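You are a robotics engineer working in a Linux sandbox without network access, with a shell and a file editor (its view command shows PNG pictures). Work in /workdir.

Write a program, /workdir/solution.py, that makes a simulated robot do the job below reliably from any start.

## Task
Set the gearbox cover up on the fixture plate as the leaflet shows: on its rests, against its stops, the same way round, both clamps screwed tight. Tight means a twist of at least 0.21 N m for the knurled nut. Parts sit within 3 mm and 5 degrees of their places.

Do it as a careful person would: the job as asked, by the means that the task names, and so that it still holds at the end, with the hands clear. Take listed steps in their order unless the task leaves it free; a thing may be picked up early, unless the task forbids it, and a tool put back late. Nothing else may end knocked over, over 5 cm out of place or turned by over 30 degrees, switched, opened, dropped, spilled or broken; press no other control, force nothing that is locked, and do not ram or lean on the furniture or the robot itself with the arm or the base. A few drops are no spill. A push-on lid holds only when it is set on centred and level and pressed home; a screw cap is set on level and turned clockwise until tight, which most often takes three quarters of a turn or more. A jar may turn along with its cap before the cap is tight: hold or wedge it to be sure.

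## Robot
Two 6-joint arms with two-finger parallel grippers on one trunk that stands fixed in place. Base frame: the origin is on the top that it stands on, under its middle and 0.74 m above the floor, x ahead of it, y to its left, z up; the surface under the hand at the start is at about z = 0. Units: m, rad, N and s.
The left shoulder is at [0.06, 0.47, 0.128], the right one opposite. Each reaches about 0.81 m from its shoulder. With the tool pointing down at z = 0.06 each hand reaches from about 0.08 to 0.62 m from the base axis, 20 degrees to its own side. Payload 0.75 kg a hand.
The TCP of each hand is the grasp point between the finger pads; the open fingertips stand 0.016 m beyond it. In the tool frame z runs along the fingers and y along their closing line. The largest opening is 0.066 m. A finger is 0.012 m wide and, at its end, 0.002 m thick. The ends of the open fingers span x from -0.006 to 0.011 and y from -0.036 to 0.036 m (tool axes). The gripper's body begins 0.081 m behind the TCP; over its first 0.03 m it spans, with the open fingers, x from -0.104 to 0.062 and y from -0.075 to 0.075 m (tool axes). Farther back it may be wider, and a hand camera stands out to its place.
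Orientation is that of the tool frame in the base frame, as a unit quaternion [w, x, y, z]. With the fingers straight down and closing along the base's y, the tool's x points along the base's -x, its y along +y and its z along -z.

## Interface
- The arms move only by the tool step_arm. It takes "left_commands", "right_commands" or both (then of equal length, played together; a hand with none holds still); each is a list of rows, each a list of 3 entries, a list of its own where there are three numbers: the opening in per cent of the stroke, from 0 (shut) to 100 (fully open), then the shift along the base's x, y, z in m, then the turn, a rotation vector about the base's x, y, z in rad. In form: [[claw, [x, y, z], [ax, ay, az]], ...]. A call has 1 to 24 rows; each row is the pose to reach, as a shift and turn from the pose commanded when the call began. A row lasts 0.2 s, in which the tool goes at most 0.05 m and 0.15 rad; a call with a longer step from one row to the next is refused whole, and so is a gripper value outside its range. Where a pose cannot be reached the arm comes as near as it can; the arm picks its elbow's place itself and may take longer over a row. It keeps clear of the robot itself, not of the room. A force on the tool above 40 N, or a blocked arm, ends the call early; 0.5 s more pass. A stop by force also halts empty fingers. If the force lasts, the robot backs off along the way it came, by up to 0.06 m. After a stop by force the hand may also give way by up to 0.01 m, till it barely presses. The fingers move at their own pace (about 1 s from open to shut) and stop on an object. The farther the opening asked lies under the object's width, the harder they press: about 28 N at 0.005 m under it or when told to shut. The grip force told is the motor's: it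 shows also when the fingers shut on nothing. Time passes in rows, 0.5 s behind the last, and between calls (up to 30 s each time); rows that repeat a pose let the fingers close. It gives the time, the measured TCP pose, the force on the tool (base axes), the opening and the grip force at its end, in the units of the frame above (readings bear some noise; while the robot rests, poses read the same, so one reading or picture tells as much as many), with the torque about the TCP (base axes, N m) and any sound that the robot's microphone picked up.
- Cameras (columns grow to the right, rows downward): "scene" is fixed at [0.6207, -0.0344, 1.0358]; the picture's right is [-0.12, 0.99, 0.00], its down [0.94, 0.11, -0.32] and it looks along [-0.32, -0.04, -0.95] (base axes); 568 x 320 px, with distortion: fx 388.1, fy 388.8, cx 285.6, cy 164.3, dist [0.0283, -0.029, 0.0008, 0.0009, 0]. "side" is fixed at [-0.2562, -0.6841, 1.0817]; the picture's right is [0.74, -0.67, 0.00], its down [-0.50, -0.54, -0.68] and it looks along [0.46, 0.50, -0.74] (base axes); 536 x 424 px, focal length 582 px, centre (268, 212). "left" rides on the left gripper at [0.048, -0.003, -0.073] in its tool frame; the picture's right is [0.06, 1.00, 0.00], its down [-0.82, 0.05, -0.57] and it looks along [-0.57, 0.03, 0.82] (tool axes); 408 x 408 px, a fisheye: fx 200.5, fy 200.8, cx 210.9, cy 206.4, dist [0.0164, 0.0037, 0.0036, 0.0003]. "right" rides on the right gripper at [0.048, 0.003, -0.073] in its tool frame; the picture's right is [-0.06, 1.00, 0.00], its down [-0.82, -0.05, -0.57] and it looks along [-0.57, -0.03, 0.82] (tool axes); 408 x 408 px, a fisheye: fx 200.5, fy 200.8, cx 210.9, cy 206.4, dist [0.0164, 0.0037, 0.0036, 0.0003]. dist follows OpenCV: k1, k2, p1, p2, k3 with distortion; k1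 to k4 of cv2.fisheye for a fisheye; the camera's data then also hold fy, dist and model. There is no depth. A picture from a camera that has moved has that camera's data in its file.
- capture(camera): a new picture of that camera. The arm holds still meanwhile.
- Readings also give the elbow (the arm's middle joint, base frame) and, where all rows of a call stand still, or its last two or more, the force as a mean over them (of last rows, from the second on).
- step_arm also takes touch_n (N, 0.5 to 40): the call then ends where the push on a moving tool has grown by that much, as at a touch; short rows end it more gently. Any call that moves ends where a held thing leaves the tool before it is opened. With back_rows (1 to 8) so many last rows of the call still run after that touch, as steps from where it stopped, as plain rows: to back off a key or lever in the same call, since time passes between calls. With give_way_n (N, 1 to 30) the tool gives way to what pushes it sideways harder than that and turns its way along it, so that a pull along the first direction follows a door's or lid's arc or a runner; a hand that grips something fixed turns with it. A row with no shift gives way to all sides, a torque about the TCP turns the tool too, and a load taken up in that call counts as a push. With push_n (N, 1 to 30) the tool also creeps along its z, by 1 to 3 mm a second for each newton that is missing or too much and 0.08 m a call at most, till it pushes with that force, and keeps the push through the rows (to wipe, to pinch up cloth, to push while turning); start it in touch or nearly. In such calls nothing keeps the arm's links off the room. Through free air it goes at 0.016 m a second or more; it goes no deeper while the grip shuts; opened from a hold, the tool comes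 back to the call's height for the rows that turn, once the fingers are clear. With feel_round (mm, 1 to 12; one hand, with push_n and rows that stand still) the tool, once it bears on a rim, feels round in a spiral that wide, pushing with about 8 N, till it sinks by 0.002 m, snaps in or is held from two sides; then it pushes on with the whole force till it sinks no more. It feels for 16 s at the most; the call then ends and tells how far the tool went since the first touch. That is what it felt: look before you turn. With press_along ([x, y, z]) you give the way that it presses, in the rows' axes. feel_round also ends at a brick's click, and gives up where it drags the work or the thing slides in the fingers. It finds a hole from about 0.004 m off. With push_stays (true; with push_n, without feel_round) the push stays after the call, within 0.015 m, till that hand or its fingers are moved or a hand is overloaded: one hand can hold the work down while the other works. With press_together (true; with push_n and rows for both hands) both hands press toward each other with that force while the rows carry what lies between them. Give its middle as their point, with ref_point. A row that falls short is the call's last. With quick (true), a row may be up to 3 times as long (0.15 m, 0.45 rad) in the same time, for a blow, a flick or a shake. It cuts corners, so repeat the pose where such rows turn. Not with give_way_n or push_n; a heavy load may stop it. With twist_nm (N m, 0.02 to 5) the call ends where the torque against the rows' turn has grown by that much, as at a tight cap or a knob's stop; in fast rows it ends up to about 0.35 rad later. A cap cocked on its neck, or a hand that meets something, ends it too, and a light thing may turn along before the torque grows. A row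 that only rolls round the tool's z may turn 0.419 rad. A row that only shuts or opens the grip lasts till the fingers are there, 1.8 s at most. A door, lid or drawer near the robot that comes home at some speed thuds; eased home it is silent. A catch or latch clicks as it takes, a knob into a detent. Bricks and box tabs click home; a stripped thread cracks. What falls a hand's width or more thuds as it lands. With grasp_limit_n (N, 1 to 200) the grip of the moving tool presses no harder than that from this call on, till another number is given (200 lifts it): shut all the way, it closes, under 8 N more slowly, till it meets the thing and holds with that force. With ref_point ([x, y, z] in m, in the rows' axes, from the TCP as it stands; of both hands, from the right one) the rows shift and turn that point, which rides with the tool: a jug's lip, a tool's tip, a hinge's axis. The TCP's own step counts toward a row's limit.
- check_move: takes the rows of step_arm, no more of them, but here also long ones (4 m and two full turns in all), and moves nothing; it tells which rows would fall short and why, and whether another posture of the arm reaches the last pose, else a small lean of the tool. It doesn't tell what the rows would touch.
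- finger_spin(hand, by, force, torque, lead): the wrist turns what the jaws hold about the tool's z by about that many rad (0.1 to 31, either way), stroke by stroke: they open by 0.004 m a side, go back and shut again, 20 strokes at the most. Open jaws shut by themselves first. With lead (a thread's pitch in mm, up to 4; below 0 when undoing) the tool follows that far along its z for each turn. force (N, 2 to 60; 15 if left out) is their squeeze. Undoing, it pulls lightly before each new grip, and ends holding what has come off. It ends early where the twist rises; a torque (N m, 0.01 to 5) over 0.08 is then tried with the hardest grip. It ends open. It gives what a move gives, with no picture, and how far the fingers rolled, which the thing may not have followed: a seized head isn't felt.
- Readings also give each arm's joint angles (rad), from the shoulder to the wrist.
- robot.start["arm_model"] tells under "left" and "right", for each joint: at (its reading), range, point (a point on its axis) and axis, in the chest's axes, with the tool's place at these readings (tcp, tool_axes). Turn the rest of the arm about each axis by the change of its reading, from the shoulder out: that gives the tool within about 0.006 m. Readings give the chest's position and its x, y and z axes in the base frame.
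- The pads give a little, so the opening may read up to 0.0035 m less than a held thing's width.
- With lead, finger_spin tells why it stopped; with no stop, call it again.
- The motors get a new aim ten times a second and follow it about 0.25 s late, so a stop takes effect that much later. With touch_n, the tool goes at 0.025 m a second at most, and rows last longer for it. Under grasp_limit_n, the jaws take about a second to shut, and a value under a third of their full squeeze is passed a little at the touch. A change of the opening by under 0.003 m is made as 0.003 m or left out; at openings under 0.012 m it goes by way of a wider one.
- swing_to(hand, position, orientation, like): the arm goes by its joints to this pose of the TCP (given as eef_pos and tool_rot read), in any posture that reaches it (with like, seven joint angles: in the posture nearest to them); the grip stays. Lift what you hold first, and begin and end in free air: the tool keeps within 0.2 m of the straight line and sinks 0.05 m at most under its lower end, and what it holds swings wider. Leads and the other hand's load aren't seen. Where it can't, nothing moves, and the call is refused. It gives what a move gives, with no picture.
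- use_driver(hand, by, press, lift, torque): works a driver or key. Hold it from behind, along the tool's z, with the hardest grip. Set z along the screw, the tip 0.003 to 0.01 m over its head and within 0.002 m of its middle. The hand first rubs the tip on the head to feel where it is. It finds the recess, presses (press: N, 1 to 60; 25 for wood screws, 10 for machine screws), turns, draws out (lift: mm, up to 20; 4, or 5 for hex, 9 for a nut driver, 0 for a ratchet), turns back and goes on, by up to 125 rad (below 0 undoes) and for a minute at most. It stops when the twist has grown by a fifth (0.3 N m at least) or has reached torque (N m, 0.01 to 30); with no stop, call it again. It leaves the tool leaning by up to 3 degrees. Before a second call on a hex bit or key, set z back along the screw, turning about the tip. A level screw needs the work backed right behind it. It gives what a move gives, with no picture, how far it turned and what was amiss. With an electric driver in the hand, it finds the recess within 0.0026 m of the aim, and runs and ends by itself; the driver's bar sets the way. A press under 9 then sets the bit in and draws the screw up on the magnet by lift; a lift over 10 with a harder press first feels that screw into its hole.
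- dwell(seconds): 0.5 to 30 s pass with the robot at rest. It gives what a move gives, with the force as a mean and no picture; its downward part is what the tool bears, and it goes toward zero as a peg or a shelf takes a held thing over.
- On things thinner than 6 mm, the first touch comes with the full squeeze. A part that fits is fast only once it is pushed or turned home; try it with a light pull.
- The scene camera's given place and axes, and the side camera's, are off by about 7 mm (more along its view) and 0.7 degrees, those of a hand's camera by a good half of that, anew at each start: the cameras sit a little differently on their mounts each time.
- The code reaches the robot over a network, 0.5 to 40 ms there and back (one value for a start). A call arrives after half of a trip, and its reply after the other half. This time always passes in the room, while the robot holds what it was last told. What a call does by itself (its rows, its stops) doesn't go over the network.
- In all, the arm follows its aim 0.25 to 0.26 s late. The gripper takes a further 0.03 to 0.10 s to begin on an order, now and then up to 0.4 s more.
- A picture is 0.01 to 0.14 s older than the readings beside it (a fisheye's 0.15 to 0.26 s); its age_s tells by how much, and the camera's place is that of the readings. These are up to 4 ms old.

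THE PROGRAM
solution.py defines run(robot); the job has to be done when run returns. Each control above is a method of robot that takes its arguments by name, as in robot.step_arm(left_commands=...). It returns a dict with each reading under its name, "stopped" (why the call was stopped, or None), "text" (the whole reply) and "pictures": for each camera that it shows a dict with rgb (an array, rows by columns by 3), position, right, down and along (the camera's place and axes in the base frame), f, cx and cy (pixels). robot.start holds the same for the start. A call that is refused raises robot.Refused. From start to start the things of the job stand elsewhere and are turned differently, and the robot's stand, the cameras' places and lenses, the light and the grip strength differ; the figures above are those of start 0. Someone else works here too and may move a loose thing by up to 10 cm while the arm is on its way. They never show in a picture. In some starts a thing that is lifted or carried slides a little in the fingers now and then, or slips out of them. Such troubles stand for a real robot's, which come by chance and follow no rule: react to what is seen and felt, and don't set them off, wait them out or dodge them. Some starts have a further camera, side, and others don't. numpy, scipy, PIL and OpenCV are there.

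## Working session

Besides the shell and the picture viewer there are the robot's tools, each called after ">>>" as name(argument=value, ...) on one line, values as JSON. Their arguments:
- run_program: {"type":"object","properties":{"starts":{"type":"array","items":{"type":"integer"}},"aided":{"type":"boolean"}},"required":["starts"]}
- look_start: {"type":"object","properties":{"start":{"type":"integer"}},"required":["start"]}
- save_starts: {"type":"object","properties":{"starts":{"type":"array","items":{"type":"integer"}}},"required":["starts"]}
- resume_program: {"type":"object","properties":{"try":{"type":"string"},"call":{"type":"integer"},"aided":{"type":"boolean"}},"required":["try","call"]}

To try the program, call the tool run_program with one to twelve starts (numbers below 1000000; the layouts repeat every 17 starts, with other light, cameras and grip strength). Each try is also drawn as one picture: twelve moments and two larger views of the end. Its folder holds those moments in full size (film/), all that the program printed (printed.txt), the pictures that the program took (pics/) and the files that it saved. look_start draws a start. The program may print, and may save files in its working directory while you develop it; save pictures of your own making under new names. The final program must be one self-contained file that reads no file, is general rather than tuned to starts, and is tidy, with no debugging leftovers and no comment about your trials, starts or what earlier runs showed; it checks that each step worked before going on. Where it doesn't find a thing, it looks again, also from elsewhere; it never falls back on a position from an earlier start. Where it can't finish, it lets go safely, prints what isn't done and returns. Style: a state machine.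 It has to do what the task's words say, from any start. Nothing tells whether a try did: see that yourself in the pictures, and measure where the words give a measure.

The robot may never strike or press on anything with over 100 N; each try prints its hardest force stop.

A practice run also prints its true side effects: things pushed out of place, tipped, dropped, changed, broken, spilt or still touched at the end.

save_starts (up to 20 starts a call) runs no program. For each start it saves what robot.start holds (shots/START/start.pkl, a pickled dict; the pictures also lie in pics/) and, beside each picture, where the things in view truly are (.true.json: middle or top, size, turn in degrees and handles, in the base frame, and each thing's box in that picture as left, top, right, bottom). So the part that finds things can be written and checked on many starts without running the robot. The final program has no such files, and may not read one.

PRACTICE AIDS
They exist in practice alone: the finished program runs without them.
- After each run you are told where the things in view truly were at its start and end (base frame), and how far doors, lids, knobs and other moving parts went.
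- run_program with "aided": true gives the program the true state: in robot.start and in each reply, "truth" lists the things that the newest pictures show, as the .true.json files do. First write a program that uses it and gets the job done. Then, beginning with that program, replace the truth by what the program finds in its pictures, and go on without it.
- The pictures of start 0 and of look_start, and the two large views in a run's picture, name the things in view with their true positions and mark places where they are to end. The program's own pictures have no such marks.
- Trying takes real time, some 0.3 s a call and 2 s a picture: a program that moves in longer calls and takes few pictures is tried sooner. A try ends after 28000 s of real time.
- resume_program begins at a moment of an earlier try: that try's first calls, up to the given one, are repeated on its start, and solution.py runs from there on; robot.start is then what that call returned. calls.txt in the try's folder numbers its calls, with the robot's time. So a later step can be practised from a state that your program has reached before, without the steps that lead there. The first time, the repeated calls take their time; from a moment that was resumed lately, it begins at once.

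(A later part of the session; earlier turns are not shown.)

```bash
cd /workdir; ls; ls dev runs; cat dev/xlib.py dev/xkin.py dev/k0.py dev/k1.py dev/k2.py
```

```text
dev
pics
runs
sheet.py
shots
solution.py
start0
up.py
v
dev:
cal_004_start0.pkl
cal_004_start13.pkl
cal_004_start4.pkl
k0.py
k1.py
k2.py
t1.py
xall.py
xkin.py
xlib.py

runs:
002_start11
003_start0
004_start0
004_start13
004_start4
005_start1
import numpy as np, pickle, time, os, cv2
from scipy.spatial.transform import Rotation as Rot
np.set_printoptions(precision=4,suppress=True,linewidth=160)
def qR(q): return Rot.from_quat([q[1],q[2],q[3],q[0]]).as_matrix()
def rv(v): return Rot.from_rotvec(v).as_matrix()
DOWN=np.diag([-1.,1,-1])
def ori(yaw=0,pitch=0,roll=0):
    "pitch>0: fingers point forward (away from camera side)"
    return rv([0,0,np.radians(yaw)])@rv([0,-np.radians(pitch),0])@rv([np.radians(roll),0,0])@DOWN
class X:
    def __init__(s,robot):
        s.r=robot; s.last=robot.start; s.g={'left':100,'right':100}; s.log=[]
    def pose(s,h): return np.array(s.last[h+'_eef_pos']),qR(s.last[h+'_tool_rot'])
    def call(s,name,**k):
        t=time.time(); r=getattr(s.r,name)(**k)
        if 'left_eef_pos' in r: s.last=r
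        return r
    def rel(s,h,d=(0,0,0),w=(0,0,0),g=None,step=0.03,rstep=0.12,hold=0,**k):
        if g is not None: s.g[h]=g
        d=np.array(d,float);w=np.array(w,float)
        n=int(max(1,np.ceil(np.linalg.norm(d)/step),np.ceil(np.linalg.norm(w)/rstep)))
        parts=int(np.ceil(n/(24-hold))); n=int(np.ceil(n/parts))
        for p in range(parts):
            rows=[[s.g[h],list(d/parts*(i+1)/n),list(w/parts*(i+1)/n)] for i in range(n)]
            rows+= [rows[-1]]*hold
            r=s.call('step_arm',**{h+'_commands':rows},**k)
            if r['stopped']: print('STOP',r['stopped']); break
        return r
    def go(s,h,p,R=None,it=1,**k):
        for i in range(it):
            p0,R0=s.pose(h)
            w=np.zeros(3) if R is None else Rot.from_matrix(R@R0.T).as_rotvec()
            r=s.rel(h,np.array(p)-p0,w,**k)
        return r
    def snap(s,cam,tag):
        r=s.call('capture',camera=cam)
        p=r['pictures'][cam]
        d={k:v for k,v in s.last.items() if k not in('pictures','text')}
        d['pic']=dict(p); d['cam']=cam; d['tag']=tag; d['truth']=r.get('truth')
        s.log.append(d); return p
    def save(s,name='log.pkl'): pickle.dump(s.log,open(name,'wb'))
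SG={'left':np.array([-1,1,1,-1,1,-1.]),'right':np.ones(6)}
SH={'left':np.array([.06,.47,.1282]),'right':np.array([.06,-.47,.1282])}
def Ry(a): return rv([0,a,0])
def Rz(a): return rv([0,0,a])
def T(R=np.eye(3),p=(0,0,0)):
    M=np.eye(4);M[:3,:3]=R;M[:3,3]=p;return M
def FK(h,c):
    A=Rz(c[0]);B=A@Ry(c[1]+c[2]);R=B@Rz(c[3])@Ry(c[4])@Rz(c[5])
    return T(R,SH[h]+A@Ry(c[1])@[.05955,0,.3]+B@[0,0,.3]+R@[0,0,.1998])
def IK(h,M):
    w=M[:3,3]-M[:3,2]*.1998-SH[h];c0=np.arctan2(w[1],w[0]);r=np.hypot(w[0],w[1]);d=np.hypot(r,w[2])
    a=np.hypot(.05955,.3);b=.3;o=np.arctan2(.05955,.3)
    e=np.arccos((d*d-a*a-b*b)/(2*a*b));c1=np.arctan2(r,w[2])-np.arctan2(b*np.sin(e),a+b*np.cos(e))-o;c2=e+o
    W=(Rz(c0)@Ry(c1+c2)).T@M[:3,:3]
    return np.array([c0,c1,c2,np.arctan2(W[1,2],W[0,2]),np.arccos(W[2,2]),np.arctan2(W[2,1],-W[2,0])])
def joints(r,h): return np.array(r[h+'_joint angles'])[[0,1,3,4,5,6]]*SG[h]
def poseT(r,h): return T(qR(r[h+'_tool_rot']),r[h+'_eef_pos'])
import numpy as np,cv2,pickle
from scipy.spatial.transform import Rotation as Rot
from scipy.optimize import least_squares
from scipy import ndimage as ndi
np.set_printoptions(precision=4,suppress=True,linewidth=170)
def rv(v): return Rot.from_rotvec(v).as_matrix()
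def qR(q): return Rot.from_quat([q[1],q[2],q[3],q[0]]).as_matrix()
def T(R=np.eye(3),p=(0,0,0)):
    M=np.eye(4);M[:3,:3]=R;M[:3,3]=p;return M
def X(v): return T(rv(v[3:]),v[:3])
def L(M): return np.r_[M[:3,3],Rot.from_matrix(M[:3,:3]).as_rotvec()]
inv=np.linalg.inv
def ap(M,P): return np.asarray(P)@M[:3,:3].T+M[:3,3]
def camT(p):
    R=np.c_[p['right'],p['down'],p['along']];u,_,v=np.linalg.svd(R);return T(u@v,p['position'])
def proj(p,P):
    P=np.asarray(P,float);r=np.hypot(P[...,0],P[...,1])+1e-12;th=np.arctan2(r,P[...,2]);k=p['dist'];t2=th*th
    d=th*(1+t2*(k[0]+t2*(k[1]+t2*(k[2]+t2*k[3]))))/r
    return np.stack([p['f']*d*P[...,0]+p['cx'],p['fy']*d*P[...,1]+p['cy']],-1)
def ray(p,uv):
    uv=np.asarray(uv,float);x=(uv[...,0]-p['cx'])/p['f'];y=(uv[...,1]-p['cy'])/p['fy'];d=np.hypot(x,y)+1e-12;th=d.copy();k=p['dist']
    for i in range(6):
        t2=th*th;th=d/(1+t2*(k[0]+t2*(k[1]+t2*(k[2]+t2*k[3]))))
    s=np.sin(th)/d;return np.stack([x*s,y*s,np.cos(th)],-1)
def samp(im,uv):
    sh=uv.shape[:-1];m=uv.reshape(-1,sh[-1],2).astype(np.float32)
    o=cv2.remap(im,m,None,cv2.INTER_LINEAR,borderMode=cv2.BORDER_CONSTANT);return o.reshape(sh+im.shape[2:])
def ortho(p,C,xr,yr,res,z=0):
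    xs=np.arange(xr[0],xr[1],res);ys=np.arange(yr[0],yr[1],res)
    G=np.stack(list(np.meshgrid(xs,ys))+[np.full((len(ys),len(xs)),z)],-1)
    return samp(p['rgb'],proj(p,ap(C,G)))
from k0 import *
HOLES=np.array([[(i-4)*.025,(j-2.5)*.025,0] for j in range(6) for i in range(9) if (i,j) not in((2,1),(6,1))])
def gn(f,x,it=5,eps=1e-6):
    for i in range(it):
        r=f(x);J=np.stack([(f(x+eps*e)-r)/eps for e in np.eye(len(x))],1)
        x=x-np.linalg.solve(J.T@J+1e-9*np.eye(len(x)),J.T@r)
    return x,J
def lattice(p,C):
    "C: camera<-plate guess; returns refined to some lattice shift"
    gray=p['rgb'].astype(np.float32).mean(2)
    xs=np.arange(-.18,.18,.001);ys=np.arange(-.14,.14,.001)
    G=np.stack(list(np.meshgrid(xs,ys))+[np.zeros((len(ys),len(xs)))],-1)
    uv=proj(p,ap(C,G));o=samp(gray,uv)
    bg=cv2.medianBlur(o.astype(np.uint8),17).astype(np.float32)
    b=cv2.GaussianBlur(o,(0,0),1.3)
    ring=cv2.morphologyEx(b,cv2.MORPH_CLOSE,cv2.getStructuringElement(cv2.MORPH_ELLIPSE,(11,11)))
    s=(np.minimum(bg,ring)-b)/(bg+10)
    m=(s==cv2.dilate(s,np.ones((13,13))))&(s>.15)&(bg<170)&(bg>35)
    P=G[m];U=uv[m]
    if len(P)<8:return None
    D=P[:,None,:2]-P[None,:,:2];n=np.linalg.norm(D,axis=2);nb=(n>.021)&(n<.029)
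    a=np.angle(np.exp(4j*np.arctan2(D[...,1],D[...,0])[nb]).sum())/4
    good=nb&(np.cos(4*(np.arctan2(D[...,1],D[...,0])-a))>.8)
    k=np.argmax(good.sum(1)+good@good.sum(1)*.2-np.linalg.norm(ap(C,P),axis=1))
    C=C@T(rv([0,0,a]),P[k]);Rr=ray(p,U)
    for rad in(.04,.06,.085,.12,.25,.25):
        Ci=inv(C);d=Rr@Ci[:3,:3].T;Q=Ci[:3,3]+d*(-Ci[2,3]/d[:,2:]);I=np.round(Q/.025)*.025
        ok=(np.linalg.norm(Q-I,axis=1)<(.004 if rad<.2 else .0025))&(np.linalg.norm(I,axis=1)<rad)
        if ok.sum()<4:return None
        x,_=gn(lambda v:np.r_[(proj(p,ap(C@X(v),I[ok]))-U[ok]).ravel(),v/[.03,.03,.03,.1,.1,.1]],np.zeros(6),3);C=C@X(x)
    return C,I[ok]
def refine(p,C,it=2):
    gray=p['rgb'].astype(np.float32).mean(2)
    g=np.linspace(-.008,.008,33);gx,gy=np.meshgrid(g,g);rr=np.hypot(gx,gy).ravel();O=np.c_[gx.ravel(),gy.ravel(),0*rr]
    for i in range(it):
        pa=samp(gray,proj(p,ap(C,HOLES[:,None]+O)))
        ring=pa[:,(rr>.006)&(rr<.008)];bg=np.median(ring,1);flat=(np.percentile(ring,95,axis=1)-np.percentile(ring,5,axis=1))/(bg+1)
        lo=pa[:,rr<.003].min(1)
        w=np.clip(((bg-.25*(bg-lo))[:,None]-pa)/((bg-lo)[:,None]*.5+1),0,1)*(rr<.0055)
        ar=w.sum(1)*.25;cen=(w@O)/(w.sum(1)[:,None]+1e-6)
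        Pc=ap(C,HOLES);cosv=np.abs(Pc@C[:3,2])/np.linalg.norm(Pc,axis=1)
        ok=(flat<.3)&(bg>35)&(lo<.7*bg)&(ar>8)&(ar<50)&(cosv>.45)
        if ok.sum()<6:return None
        U=proj(p,ap(C,HOLES[ok]+cen[ok]));H=HOLES[ok]-[0,0,.0007]
        wt=np.ones(ok.sum())
        for k in range(3):
            x,J=gn(lambda v:((proj(p,ap(C@X(v),H))-U)*wt[:,None]).ravel(),np.zeros(6),2);C=C@X(x)
            e=np.linalg.norm(proj(p,ap(C,H))-U,axis=1);wt=1/np.sqrt(1+(e/.5)**2)
    return C,ok.sum(),np.sqrt(np.mean(e**2)),H,U
def plate(p,C0):
    r=lattice(p,C0)
    if r is None:return None
    C,I=r;gray=p['rgb'].astype(np.float32).mean(2)
    a=Rot.from_matrix((inv(C0)@C)[:3,:3]).as_rotvec()[2]
    best=None
    E=np.array([[x,s*.084,0,0,s,0] for x in np.linspace(-.115,.115,24) for s in(-1,1)]+[[s*.122,y,0,s,0,0] for y in np.linspace(-.078,.078,16) for s in(-1,1)])
    for i in range(9):
        for j in range(6):
            o=np.array([(i-4)*.025,(j-2.5)*.025,0]);Cc=C@T(p=-o)
            out=(np.abs(I+o)[:,:2]>[.11,.07]).any(1).sum()
            gi=samp(gray,proj(p,ap(Cc,E[:,:3]-.004*E[:,3:]))[None])[0];go=samp(gray,proj(p,ap(Cc,E[:,:3]+.013*E[:,3:]))[None])[0]
            sc=((gi<150)&(gi>35)&(np.abs(go-gi)>30)).sum()-(gi>160).sum()-5*out-np.linalg.norm((inv(C0)@Cc)[:3,3])*300
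            if best is None or sc>best[0]:best=sc,Cc
    return refine(p,best[1])
if __name__=='__main__':
    import sys
    for run in sys.argv[1:]:
        Lg=pickle.load(open(f'../runs/{run}/log.pkl','rb'));st=pickle.load(open(f'../runs/{run}/start.pkl','rb'))
        t=[t for t in st['truth'] if t['name']=='fixture plate'][0]
        W=T(rv([0,0,np.radians(t['yaw'])]),t['centre'][:2]+[.032]);out=[]
        for d in Lg:
            p=d['pic'];r=plate(p,inv(camT(p))@W)
            if r is None: print(d['cam'],d['tag'],None);continue
            Ct=W@inv(r[0]);Cr=camT(p)
            if run==sys.argv[1] and d['tag'] not in('small','grip'): print(d['cam'],d['tag'],r[1],'%.2f'%r[2],np.round((Ct[:3,3]-Cr[:3,3])*1000,1),np.round(np.degrees(Rot.from_matrix(Ct[:3,:3]@Cr[:3,:3].T).as_rotvec()),2),d[d['cam']+'_joint angles'])
            e={k:v for k,v in d.items() if k!='pic'};e.update(Ct=Ct,Cr=Cr,C=r[0],n=r[1],rms=r[2],H=r[3],U=r[4],K={k:v for k,v in p.items() if k!='rgb'});out.append(e)
        pickle.dump((st['arm_model'],W,out),open(f'cal_{run}.pkl','wb'))
from k0 import *
import sys
J6=[0,1,3,4,5,6]
def fk(m,q,frames=False):
    M=T(p=[0,0,.128]);out=[]
    for k,j in enumerate(J6):
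        a=np.array(m['axis'][j]);a/=np.linalg.norm(a);p=np.array(m['point'][j]);R=rv(a*(q[k]-m['at'][j]))
        out.append((ap(M,p),M[:3,:3]@a));M=M@T(R,p-R@p)
    u,_,v=np.linalg.svd(np.array(m['tool_axes']).T)
    M=M@T(u@v,m['tcp'])
    return (M,out) if frames else M
def grav(m,q):
    M,f=fk(m,q,True)
    ms=[(0.8,.4*f[1][0]+.6*f[2][0],1),(0.32,.7*f[2][0]+.3*f[3][0],2),(0.41,.5*f[3][0]+.5*f[4][0],3),(0.12,.6*f[4][0]+.4*f[5][0],4),(0.55,ap(M,[-.012,0,-.1]),5)]
    return np.array([sum(np.cross(c-f[j][0],[0,0,-9.81*w])@f[j][1] for w,c,k in ms if k>=j) for j in range(6)])
if __name__=='__main__':
  for run in sys.argv[1:]:
    am,W,D=pickle.load(open(f'cal_{run}.pkl','rb'))
    for h in('right','left'):
        m=am[h];E=[d for d in D if d['cam']==h and d['rms']<.4 and d['n']>18]
        E=[d for i,d in enumerate(E) if d['tag'] not in('small','grip') or i%5==0]
        Q=np.array([np.array(d[h+'_joint angles'])[J6] for d in E]);TR=[T(qR(d[h+'_tool_rot']),d[h+'_eef_pos']) for d in E]
        e=np.array([L(inv(fk(m,q))@t) for q,t in zip(Q,TR)]);print(run,h,len(E),'fk-vs-read',np.abs(e).max(0))
        G=np.array([grav(m,q) for q in Q]);M0=inv(TR[0])@E[0]['Cr']
        for name,use in(('off',[]),('off+sag',[0]),('off+sag+bl',[0,1])):
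            def pred(v,i):
                dq=v[:6].copy()
                if 0 in use:dq+=v[18:24]*G[i]
                if 1 in use:dq+=v[24:30]*np.tanh(G[i]/.05)
                return fk(m,Q[i]+dq)@inv(fk(m,Q[i]))@TR[i]@M0@X(v[6:12])
            def res(v,raw=False):
                Wn=W@X(v[12:18]);r=np.array([L(inv(Wn@inv(E[i]['C']))@pred(v,i)) for i in range(len(E))])
                if raw:
                    return np.array([L(M0@inv(Wn@inv(E[i]['C']))@pred(v,i)@inv(M0)) for i in range(len(E))])
                return np.r_[(r/([.0005]*3+[.003]*3)).ravel(),v/np.r_[[.05]*6,[.005]*3,[.01]*3,.0003,.0003,.002,1e-4,1e-4,.005,[.005,.005,.005,.03,.03,.03],[.01]*6]]
            r=least_squares(res,np.zeros(30),loss='soft_l1',f_scale=2);v=r.x;e=res(v,True)
            print(' ',name,'tcp rms mm',np.round(e[:,:3].std(0)*1e3,2),'deg',np.round(np.degrees(e[:,3:].std(0)),2))
            print('     off',np.round(np.degrees(v[:6]),2),'cam',np.round(v[6:9]*1e3,1),np.round(np.degrees(v[9:12]),2),'dz %.4f'%v[14],'sag',np.round(np.degrees(v[18:24]),2),'bl',np.round(np.degrees(v[24:30]),2))
        print('   G mean',G.mean(0),'sd',G.std(0))
```

View /workdir/start0/pics/000_scene.png

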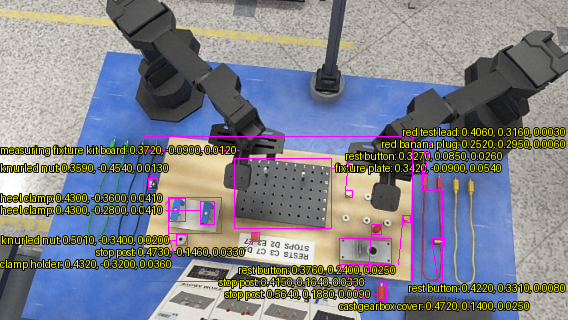

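```bash
cd /workdir; ls v runs/003_start0/pics runs/004_start0/pics | head -150; cat sheet.py up.py; python -c "
import json
for s in (0,):
    d=json.load(open(f'shots/{s}/pics/000_scene.true.json'))
    print(json.dumps(d)[:6000])
"; ls shots/0 shots/0/pics
```

```text
runs/003_start0/pics:
000_left.json
000_left.png
000_right.json
000_right.png
000_scene.json
000_scene.png
000_side.json
000_side.png
002_right.json
002_right.png
006_right.json
006_right.png
010_right.json
010_right.png
013_right.json
013_right.png
016_right.json
016_right.png
020_right.json
020_right.png
027_right.json
027_right.png
030_right.json
030_right.png
034_right.json
034_right.png
037_right.json
037_right.png
043_right.json
043_right.png
047_right.json
047_right.png
053_right.json
053_right.png
056_right.json
056_right.png
062_left.json
062_left.png
067_left.json
067_left.png
070_left.json
070_left.png
074_left.json
074_left.png
080_left.json
080_left.png

runs/004_start0/pics:
000_left.json
000_left.png
000_right.json
000_right.png
000_scene.json
000_scene.png
000_side.json
000_side.png
004_right.json
004_right.png
007_right.json
007_right.png
009_right.json
009_right.png
011_right.json
011_right.png
014_right.json
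014_right.png
016_right.json
016_right.png
018_right.json
018_right.png
021_right.json
021_right.png
023_right.json
023_right.png
025_right.json
025_right.png
028_right.json
028_right.png
030_right.json
030_right.png
034_right.json
034_right.png
036_right.json
036_right.png
038_right.json
038_right.png
040_right.json
040_right.png
043_right.json
043_right.png
045_right.json
045_right.png
048_right.json
048_right.png
050_right.json
050_right.png
052_right.json
052_right.png
055_right.json
055_right.png
057_right.json
057_right.png
061_right.json
061_right.png
063_right.json
063_right.png
065_right.json
065_right.png
067_right.json
067_right.png
071_right.json
071_right.png
074_right.json
074_right.png
076_right.json
076_right.png
079_right.json
079_right.png
081_right.json
081_right.png
083_right.json
083_right.png
086_right.json
086_right.png
088_right.json
088_right.png
091_right.json
091_right.png
093_right.json
093_right.png
097_right.json
097_right.png
099_right.json
099_right.png
101_right.json
101_right.png
103_right.json
103_right.png
105_right.json
105_right.png
107_right.json
107_right.png
109_right.json
109_right.png
112_right.json
112_right.png
114_right.json
114_right.png
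116_right.json
import sys,cv2,numpy as np
# sheet.py out cols scale [crop=x0,y0,x1,y1] files...   (hand pictures are turned upright)
out,cols,s=sys.argv[1],int(sys.argv[2]),float(sys.argv[3]); fs=sys.argv[4:]
crop=None
if fs[0].startswith('crop='): crop=list(map(int,fs[0][5:].split(','))); fs=fs[1:]
ims=[]
for f in fs:
    im=cv2.imread(f); hand=im.shape[:2]==(408,408)
    if crop: im=im[crop[1]:crop[3],crop[0]:crop[2]]
    if hand: im=im[::-1,::-1]
    im=cv2.resize(im,None,fx=s,fy=s,interpolation=cv2.INTER_CUBIC)
    cv2.putText(im,f.split('/')[-1][:-4],(5,18),0,0.6,(0,255,0),2); ims.append(im)
H=max(i.shape[0] for i in ims);W=max(i.shape[1] for i in ims)
rows=-(-len(ims)//cols); S=np.zeros((rows*H,cols*W,3),np.uint8)
for k,i in enumerate(ims): S[k//cols*H:k//cols*H+i.shape[0],k%cols*W:k%cols*W+i.shape[1]]=i
cv2.imwrite(out,S)
import sys,cv2
# up.py out scale file [x0 y0 x1 y1]
out,s,f=sys.argv[1],float(sys.argv[2]),sys.argv[3]
im=cv2.imread(f)
if len(sys.argv)>4:
    x0,y0,x1,y1=map(int,sys.argv[4:8]); im=im[y0:y1,x0:x1]
if len(sys.argv)>8: im=im[::-1,::-1]
cv2.imwrite(out,cv2.resize(im,None,fx=s,fy=s,interpolation=cv2.INTER_CUBIC))
{"time_s": 0.0, "things": [{"name": "fixture plate", "centre": [0.342, -0.09, 0.054], "size": [0.244, 0.168, 0.083], "yaw": -90.0, "tilt": 0, "foot_top_z": [0.012, 0.095], "box": [234, 158, 331, 228]}, {"name": "rest button", "centre": [0.327, 0.085, 0.026], "size": [0.016, 0.016, 0.026], "yaw": -90.0, "tilt": 0, "foot_top_z": [0.013, 0.039], "box": [345, 190, 352, 197]}, {"name": "rest button", "centre": [0.422, 0.331, 0.008], "size": [0.016, 0.016, 0.026], "yaw": 5.0, "tilt": 90, "foot_top_z": [-0.002, 0.017], "box": [432, 238, 444, 245]}, {"name": "rest button", "centre": [0.376, 0.24, 0.025], "size": [0.016, 0.016, 0.026], "yaw": -126.0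, "tilt": 0, "foot_top_z": [0.012, 0.038], "box": [402, 215, 410, 222]}, {"name": "stop post", "centre": [0.473, -0.146, 0.033], "size": [0.019, 0.019, 0.042], "yaw": 104.0, "tilt": 0, "foot_top_z": [0.012, 0.054], "box": [251, 232, 259, 241]}, {"name": "stop post", "centre": [0.415, 0.164, 0.033], "size": [0.019, 0.019, 0.042], "yaw": -68.0, "tilt": 0, "foot_top_z": [0.012, 0.054], "box": [371, 224, 381, 234]}, {"name": "stop post", "centre": [0.564, 0.188, 0.009], "size": [0.019, 0.019, 0.042], "yaw": 89.0, "tilt": 90, "foot_top_z": [-0.002, 0.021], "box": [377, 282, 386, 300]}, {"name": "cast gearbox cover", "centre": [0.472, 0.14, 0.025], "size": [0.13, 0.055, 0.026], "yaw": 93.0, "tilt": 0, "foot_top_z": [0.012, 0.038], "box": [339, 238, 391, 264]}, {"name": "heel clamp", "centre": [0.43, -0.28, 0.041], "size": [0.018, 0.056, 0.042], "yaw": -90.0, "tilt": 0, "foot_top_z": [0.02, 0.062], "box": [200, 201, 214, 224]}, {"name": "heel clamp", "centre": [0.43, -0.36, 0.041], "size": [0.018, 0.056, 0.042], "yaw": -90.0, "tilt": 0, "foot_top_z": [0.02, 0.062], "box": [169, 198, 185, 221]}, {"name": "knurled nut", "centre": [0.501, -0.34, 0.02], "size": [0.028, 0.028, 0.015], "yaw": 93.0, "tilt": 0, "foot_top_z": [0.012, 0.027], "box": [176, 234, 187, 245]}, {"name": "knurled nut", "centre": [0.359, -0.454, 0.013], "size": [0.028, 0.028, 0.015], "yaw": 177.0, "tilt": 90, "foot_top_z": [-0.005, 0.031], "box": [148, 178, 157, 189]}, {"name": "measuring fixture kit board", "centre": [0.372, -0.09, 0.012], "size": [0.7, 0.32, 0.023], "yaw": -90.0, "tilt": 0, "foot_top_z": [0.0, 0.023], "box": [143, 136, 412, 281]}, {"name": "clamp holder", "centre": [0.432, -0.32, 0.036], "size": [0.13, 0.08, 0.048], "yaw": -90.0, "tilt": 0, "foot_top_z": [0.012, 0.06], "box": [168, 197, 221, 233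]}, {"name": "red banana plug", "centre": [0.252, 0.295, 0.006], "size": [0.012, 0.012, 0.046], "yaw": -90.0, "tilt": 90, "foot_top_z": [0.0, 0.012], "box": [422, 174, 427, 190]}, {"name": "red test lead", "centre": [0.406, 0.316, 0.003], "corners": [[0.517, 0.3, 0.002], [0.517, 0.33, 0.002], [0.283, 0.335, 0.006], [0.283, 0.295, 0.006]], "top_z": 0.006, "box": [421, 190, 442, 281]}]}
shots/0:
pics
start.pkl

shots/0/pics:
000_left.json
000_left.png
000_left.true.json
000_right.json
000_right.png
000_right.true.json
000_scene.json
000_scene.png
000_scene.true.json
000_side.json
000_side.png
000_side.true.json
```

```bash
cd /workdir; python sheet.py v/a.png 4 1 runs/003_start0/pics/0{02,06,10,13,16,20,27,30,34,37,43,47}_right.png;  python sheet.py v/b.png 4 1 runs/003_start0/pics/0{53,56}_right.png runs/003_start0/pics/0{62,67,70,74,80}_left.png runs/003_start0/pics/000_left.png; ls v
```

```text
a.png
b.png
c.png
d.png
g0.png
g1.png
g2.png
g3.png
```

View /workdir/v/a.png

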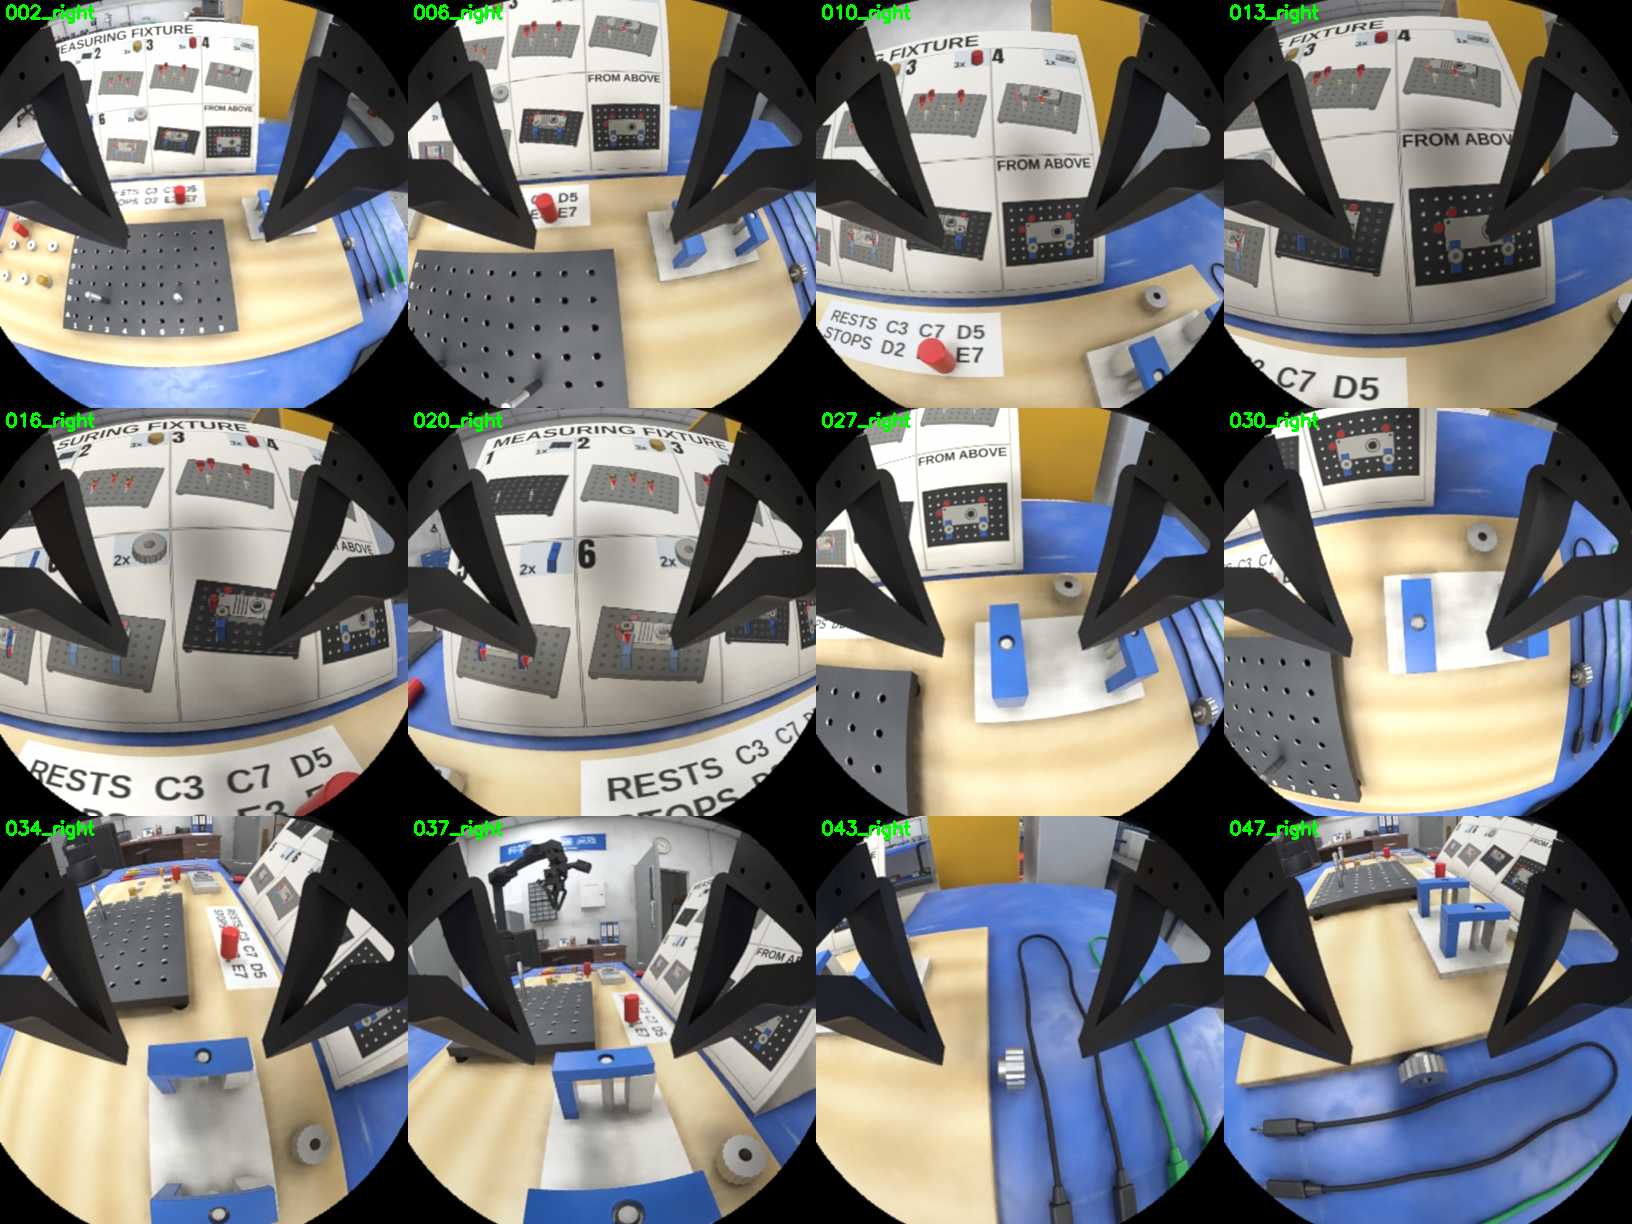

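View /workdir/v/b.png

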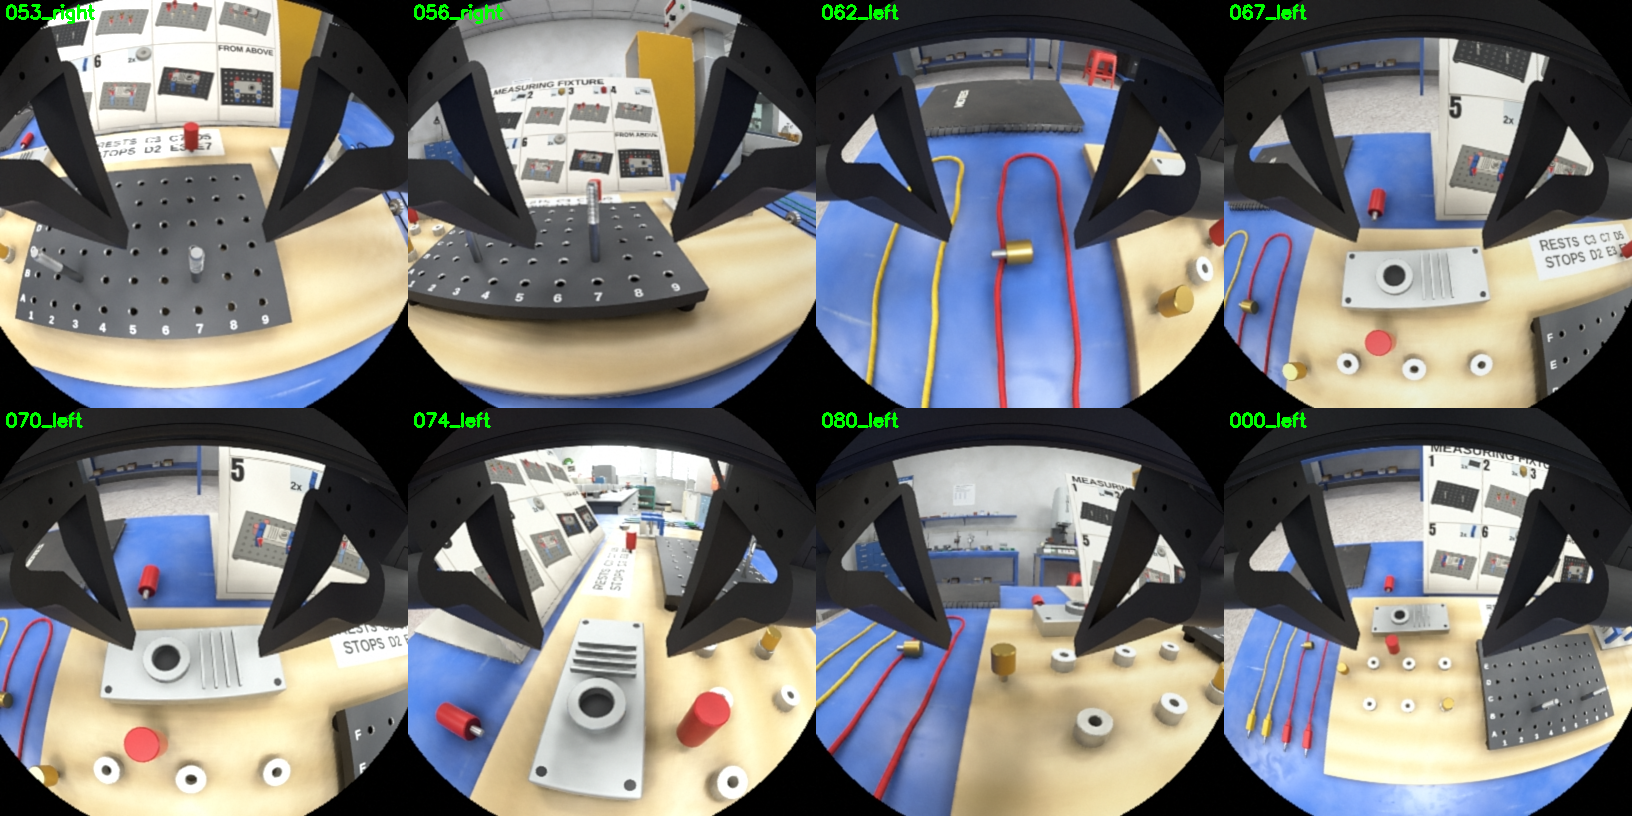

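```bash
cd /workdir; cat > dev/lay.py <<'E'
import json,glob
def things(s):
    out=[]
    for f in sorted(glob.glob(f'/workdir/shots/{s}/pics/*.true.json')):
        for t in json.load(open(f))['things']:
            if not any(t['name']==o['name'] and t['centre']==o['centre'] for o in out): out.append(t)
    return out
if __name__=='__main__':
  N={'fixture plate':'P','rest button':'r','stop post':'s','cast gearbox cover':'C','heel clamp':'k','knurled nut':'n','measuring fixture kit board':'B'}
  for s in range(17):
    T=things(s);line=f'{s}:'
    for n,c in N.items():
        for t in T:
            if t['name']==n:
                p=t['centre'];line+=f" {c}({p[0]*1e3:.0f},{p[1]*1e3:.0f}"+(f",{p[2]*1e3:.0f}" if c in 'rsn' else '')+(f" y{t['yaw']:.0f}" if c in 'PCk' or t['tilt'] else '')+(f" t{t['tilt']}" if t['tilt'] else '')+')'
    print(line)
E
python dev/lay.py
```

```text
0: P(342,-90 y-90) r(327,85,26) r(422,331,8 y5 t90) r(376,240,25) s(473,-146,33) s(415,164,33) s(564,188,9 y89 t90) C(472,140 y93) k(430,-280 y-90) k(430,-360 y-90) n(501,-340,20) n(359,-454,13 y177 t90) B(372,-90)
1: P(342,-40 y-90) r(378,213,20 y-22 t90) r(327,190,26) r(327,160,25) s(457,-33,33) s(342,233,33) s(404,307,33) C(472,190 y93) k(430,-230 y-90) k(430,-310 y-90) n(322,-320,20) n(392,-379,20) B(372,-40)
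2: P(292,-90 y-90) r(310,208,20 y66 t90) r(294,243,25) r(373,253,25) s(430,-48,33) s(449,240,33) s(515,199,9 y90 t90) C(422,140 y93) k(380,-280 y-90) k(380,-360 y-90) n(291,-397,20) n(359,-456,13 y32 t90) B(322,-90)
3: P(292,-90 y-90) r(243,211,20 y-110 t90) r(268,50,20 y-23 t90) r(476,215,25) s(328,101,21 y154 t90) s(389,285,12 y-14 t75) s(305,188,33) C(422,140 y93) k(380,-280 y-90) k(380,-360 y-90) n(272,-245,20) n(363,-454,13 y-2 t90) B(322,-90)
4: P(394,-42 y-73) r(350,239,25) r(433,292,25) r(308,217,20 y-159 t90) s(362,138,33) s(470,309,33) s(525,246,33) C(472,190 y93) k(430,-230 y-90) k(430,-310 y-90) n(322,-230,20) n(351,-317,20) B(372,-40)
5: P(374,-40 y-14) r(412,211,25) r(359,187,25) r(327,245,26) s(363,121,21 y-112 t90) s(456,301,33) s(402,295,33) C(472,190 y93) k(430,-230 y-90) k(430,-310 y-90) n(509,-349,20) n(349,-342,20) B(372,-40)
6: P(375,-67 y-23) r(375,164,20 y157 t90) r(385,248,25) r(470,252,25) s(363,76,21 y-41 t90) s(427,241,33) s(351,227,21 y145 t90) C(472,140 y93) k(430,-280 y-90) k(430,-360 y-90) n(322,-280,20) n(353,-344,20) B(372,-90)
7: P(336,-98 y-2) r(304,180,25) r(277,140,26) r(370,235,25) s(334,22,33) s(410,252,33) s(309,213,33) C(422,140 y93) k(380,-280 y-90) k(380,-360 y-90) n(381,-425,20) n(466,-351,20) B(322,-90)
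8: P(342,-40 y-90) r(370,185,25) r(343,233,25) r(459,299,25) s(479,77,33) s(398,280,33) s(333,170,33) C(472,190 y93) k(430,-230 y-90) k(430,-310 y-90) n(351,-264,20) n(406,-400,12 y-65 t53) B(372,-40)
9: P(342,-40 y-90) r(334,158,20 y-163 t90) r(476,283,25) r(604,251,8 y-122 t90) s(477,-61,33) s(322,223,33) s(433,321,21) C(472,190 y93) k(430,-230 y-90) k(430,-310 y-90) n(391,-399,13 y89 t56) n(356,-307,20) B(372,-40)
10: P(342,-90 y-90) r(405,207,25) r(363,162,25) r(384,269,13) s(497,-76,33) s(322,216,33) s(484,245,33) C(472,140 y93) k(430,-280 y-90) k(430,-360 y-90) n(450,-449,13 y121 t62) n(363,-455,13 y-5 t90) B(372,-90)
11: P(292,-90 y-90) r(291,231,25) r(308,157,25) r(375,313,13 y-177 t180) s(283,-239,33) s(409,248,33) s(317,195,33) C(422,140 y93) k(380,-280 y-90) k(380,-360 y-90) n(297,-390,20) n(401,-414,20) B(322,-90)
12: P(342,-90 y-90) r(439,272,13) r(373,254,25) r(593,203,13 y83 t180) s(345,129,22 y-59 t90) s(390,215,33) s(335,241,33) C(472,140 y93) k(430,-280 y-90) k(430,-360 y-90) n(321,-306,20) n(504,-403,20) B(372,-90)
13: P(290,-103 y-173) r(324,178,25) r(296,232,25) r(277,195,26) s(437,19,33) s(260,182,21 y22 t90) s(349,218,33) C(422,140 y93) k(380,-280 y-90) k(380,-360 y-90) n(272,-280,20) n(463,-335,20) B(322,-90)
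14: P(292,-90 y-90) r(296,147,25) r(428,251,25) r(327,228,25) s(404,-169,33) s(492,202,21) s(304,181,33) C(422,140 y93) k(380,-280 y-90) k(380,-360 y-90) n(347,-449,12 y-57 t57) n(310,-338,20) B(322,-90)
15: P(342,-90 y-90) r(328,213,25) r(410,160,25) r(497,238,25) s(455,-57,33) s(381,244,33) s(420,257,33) C(472,140 y93) k(430,-280 y-90) k(430,-360 y-90) n(325,-375,20) n(385,-427,20) B(372,-90)
16: P(292,-90 y-90) r(269,100,25) r(446,243,25) r(299,244,25) s(448,-129,33) s(363,169,22 y111 t90) s(315,157,21 y114 t90) C(422,140 y93) k(380,-280 y-90) k(380,-360 y-90) n(272,-280,20) n(275,-449,13 y1 t57) B(322,-90)
```

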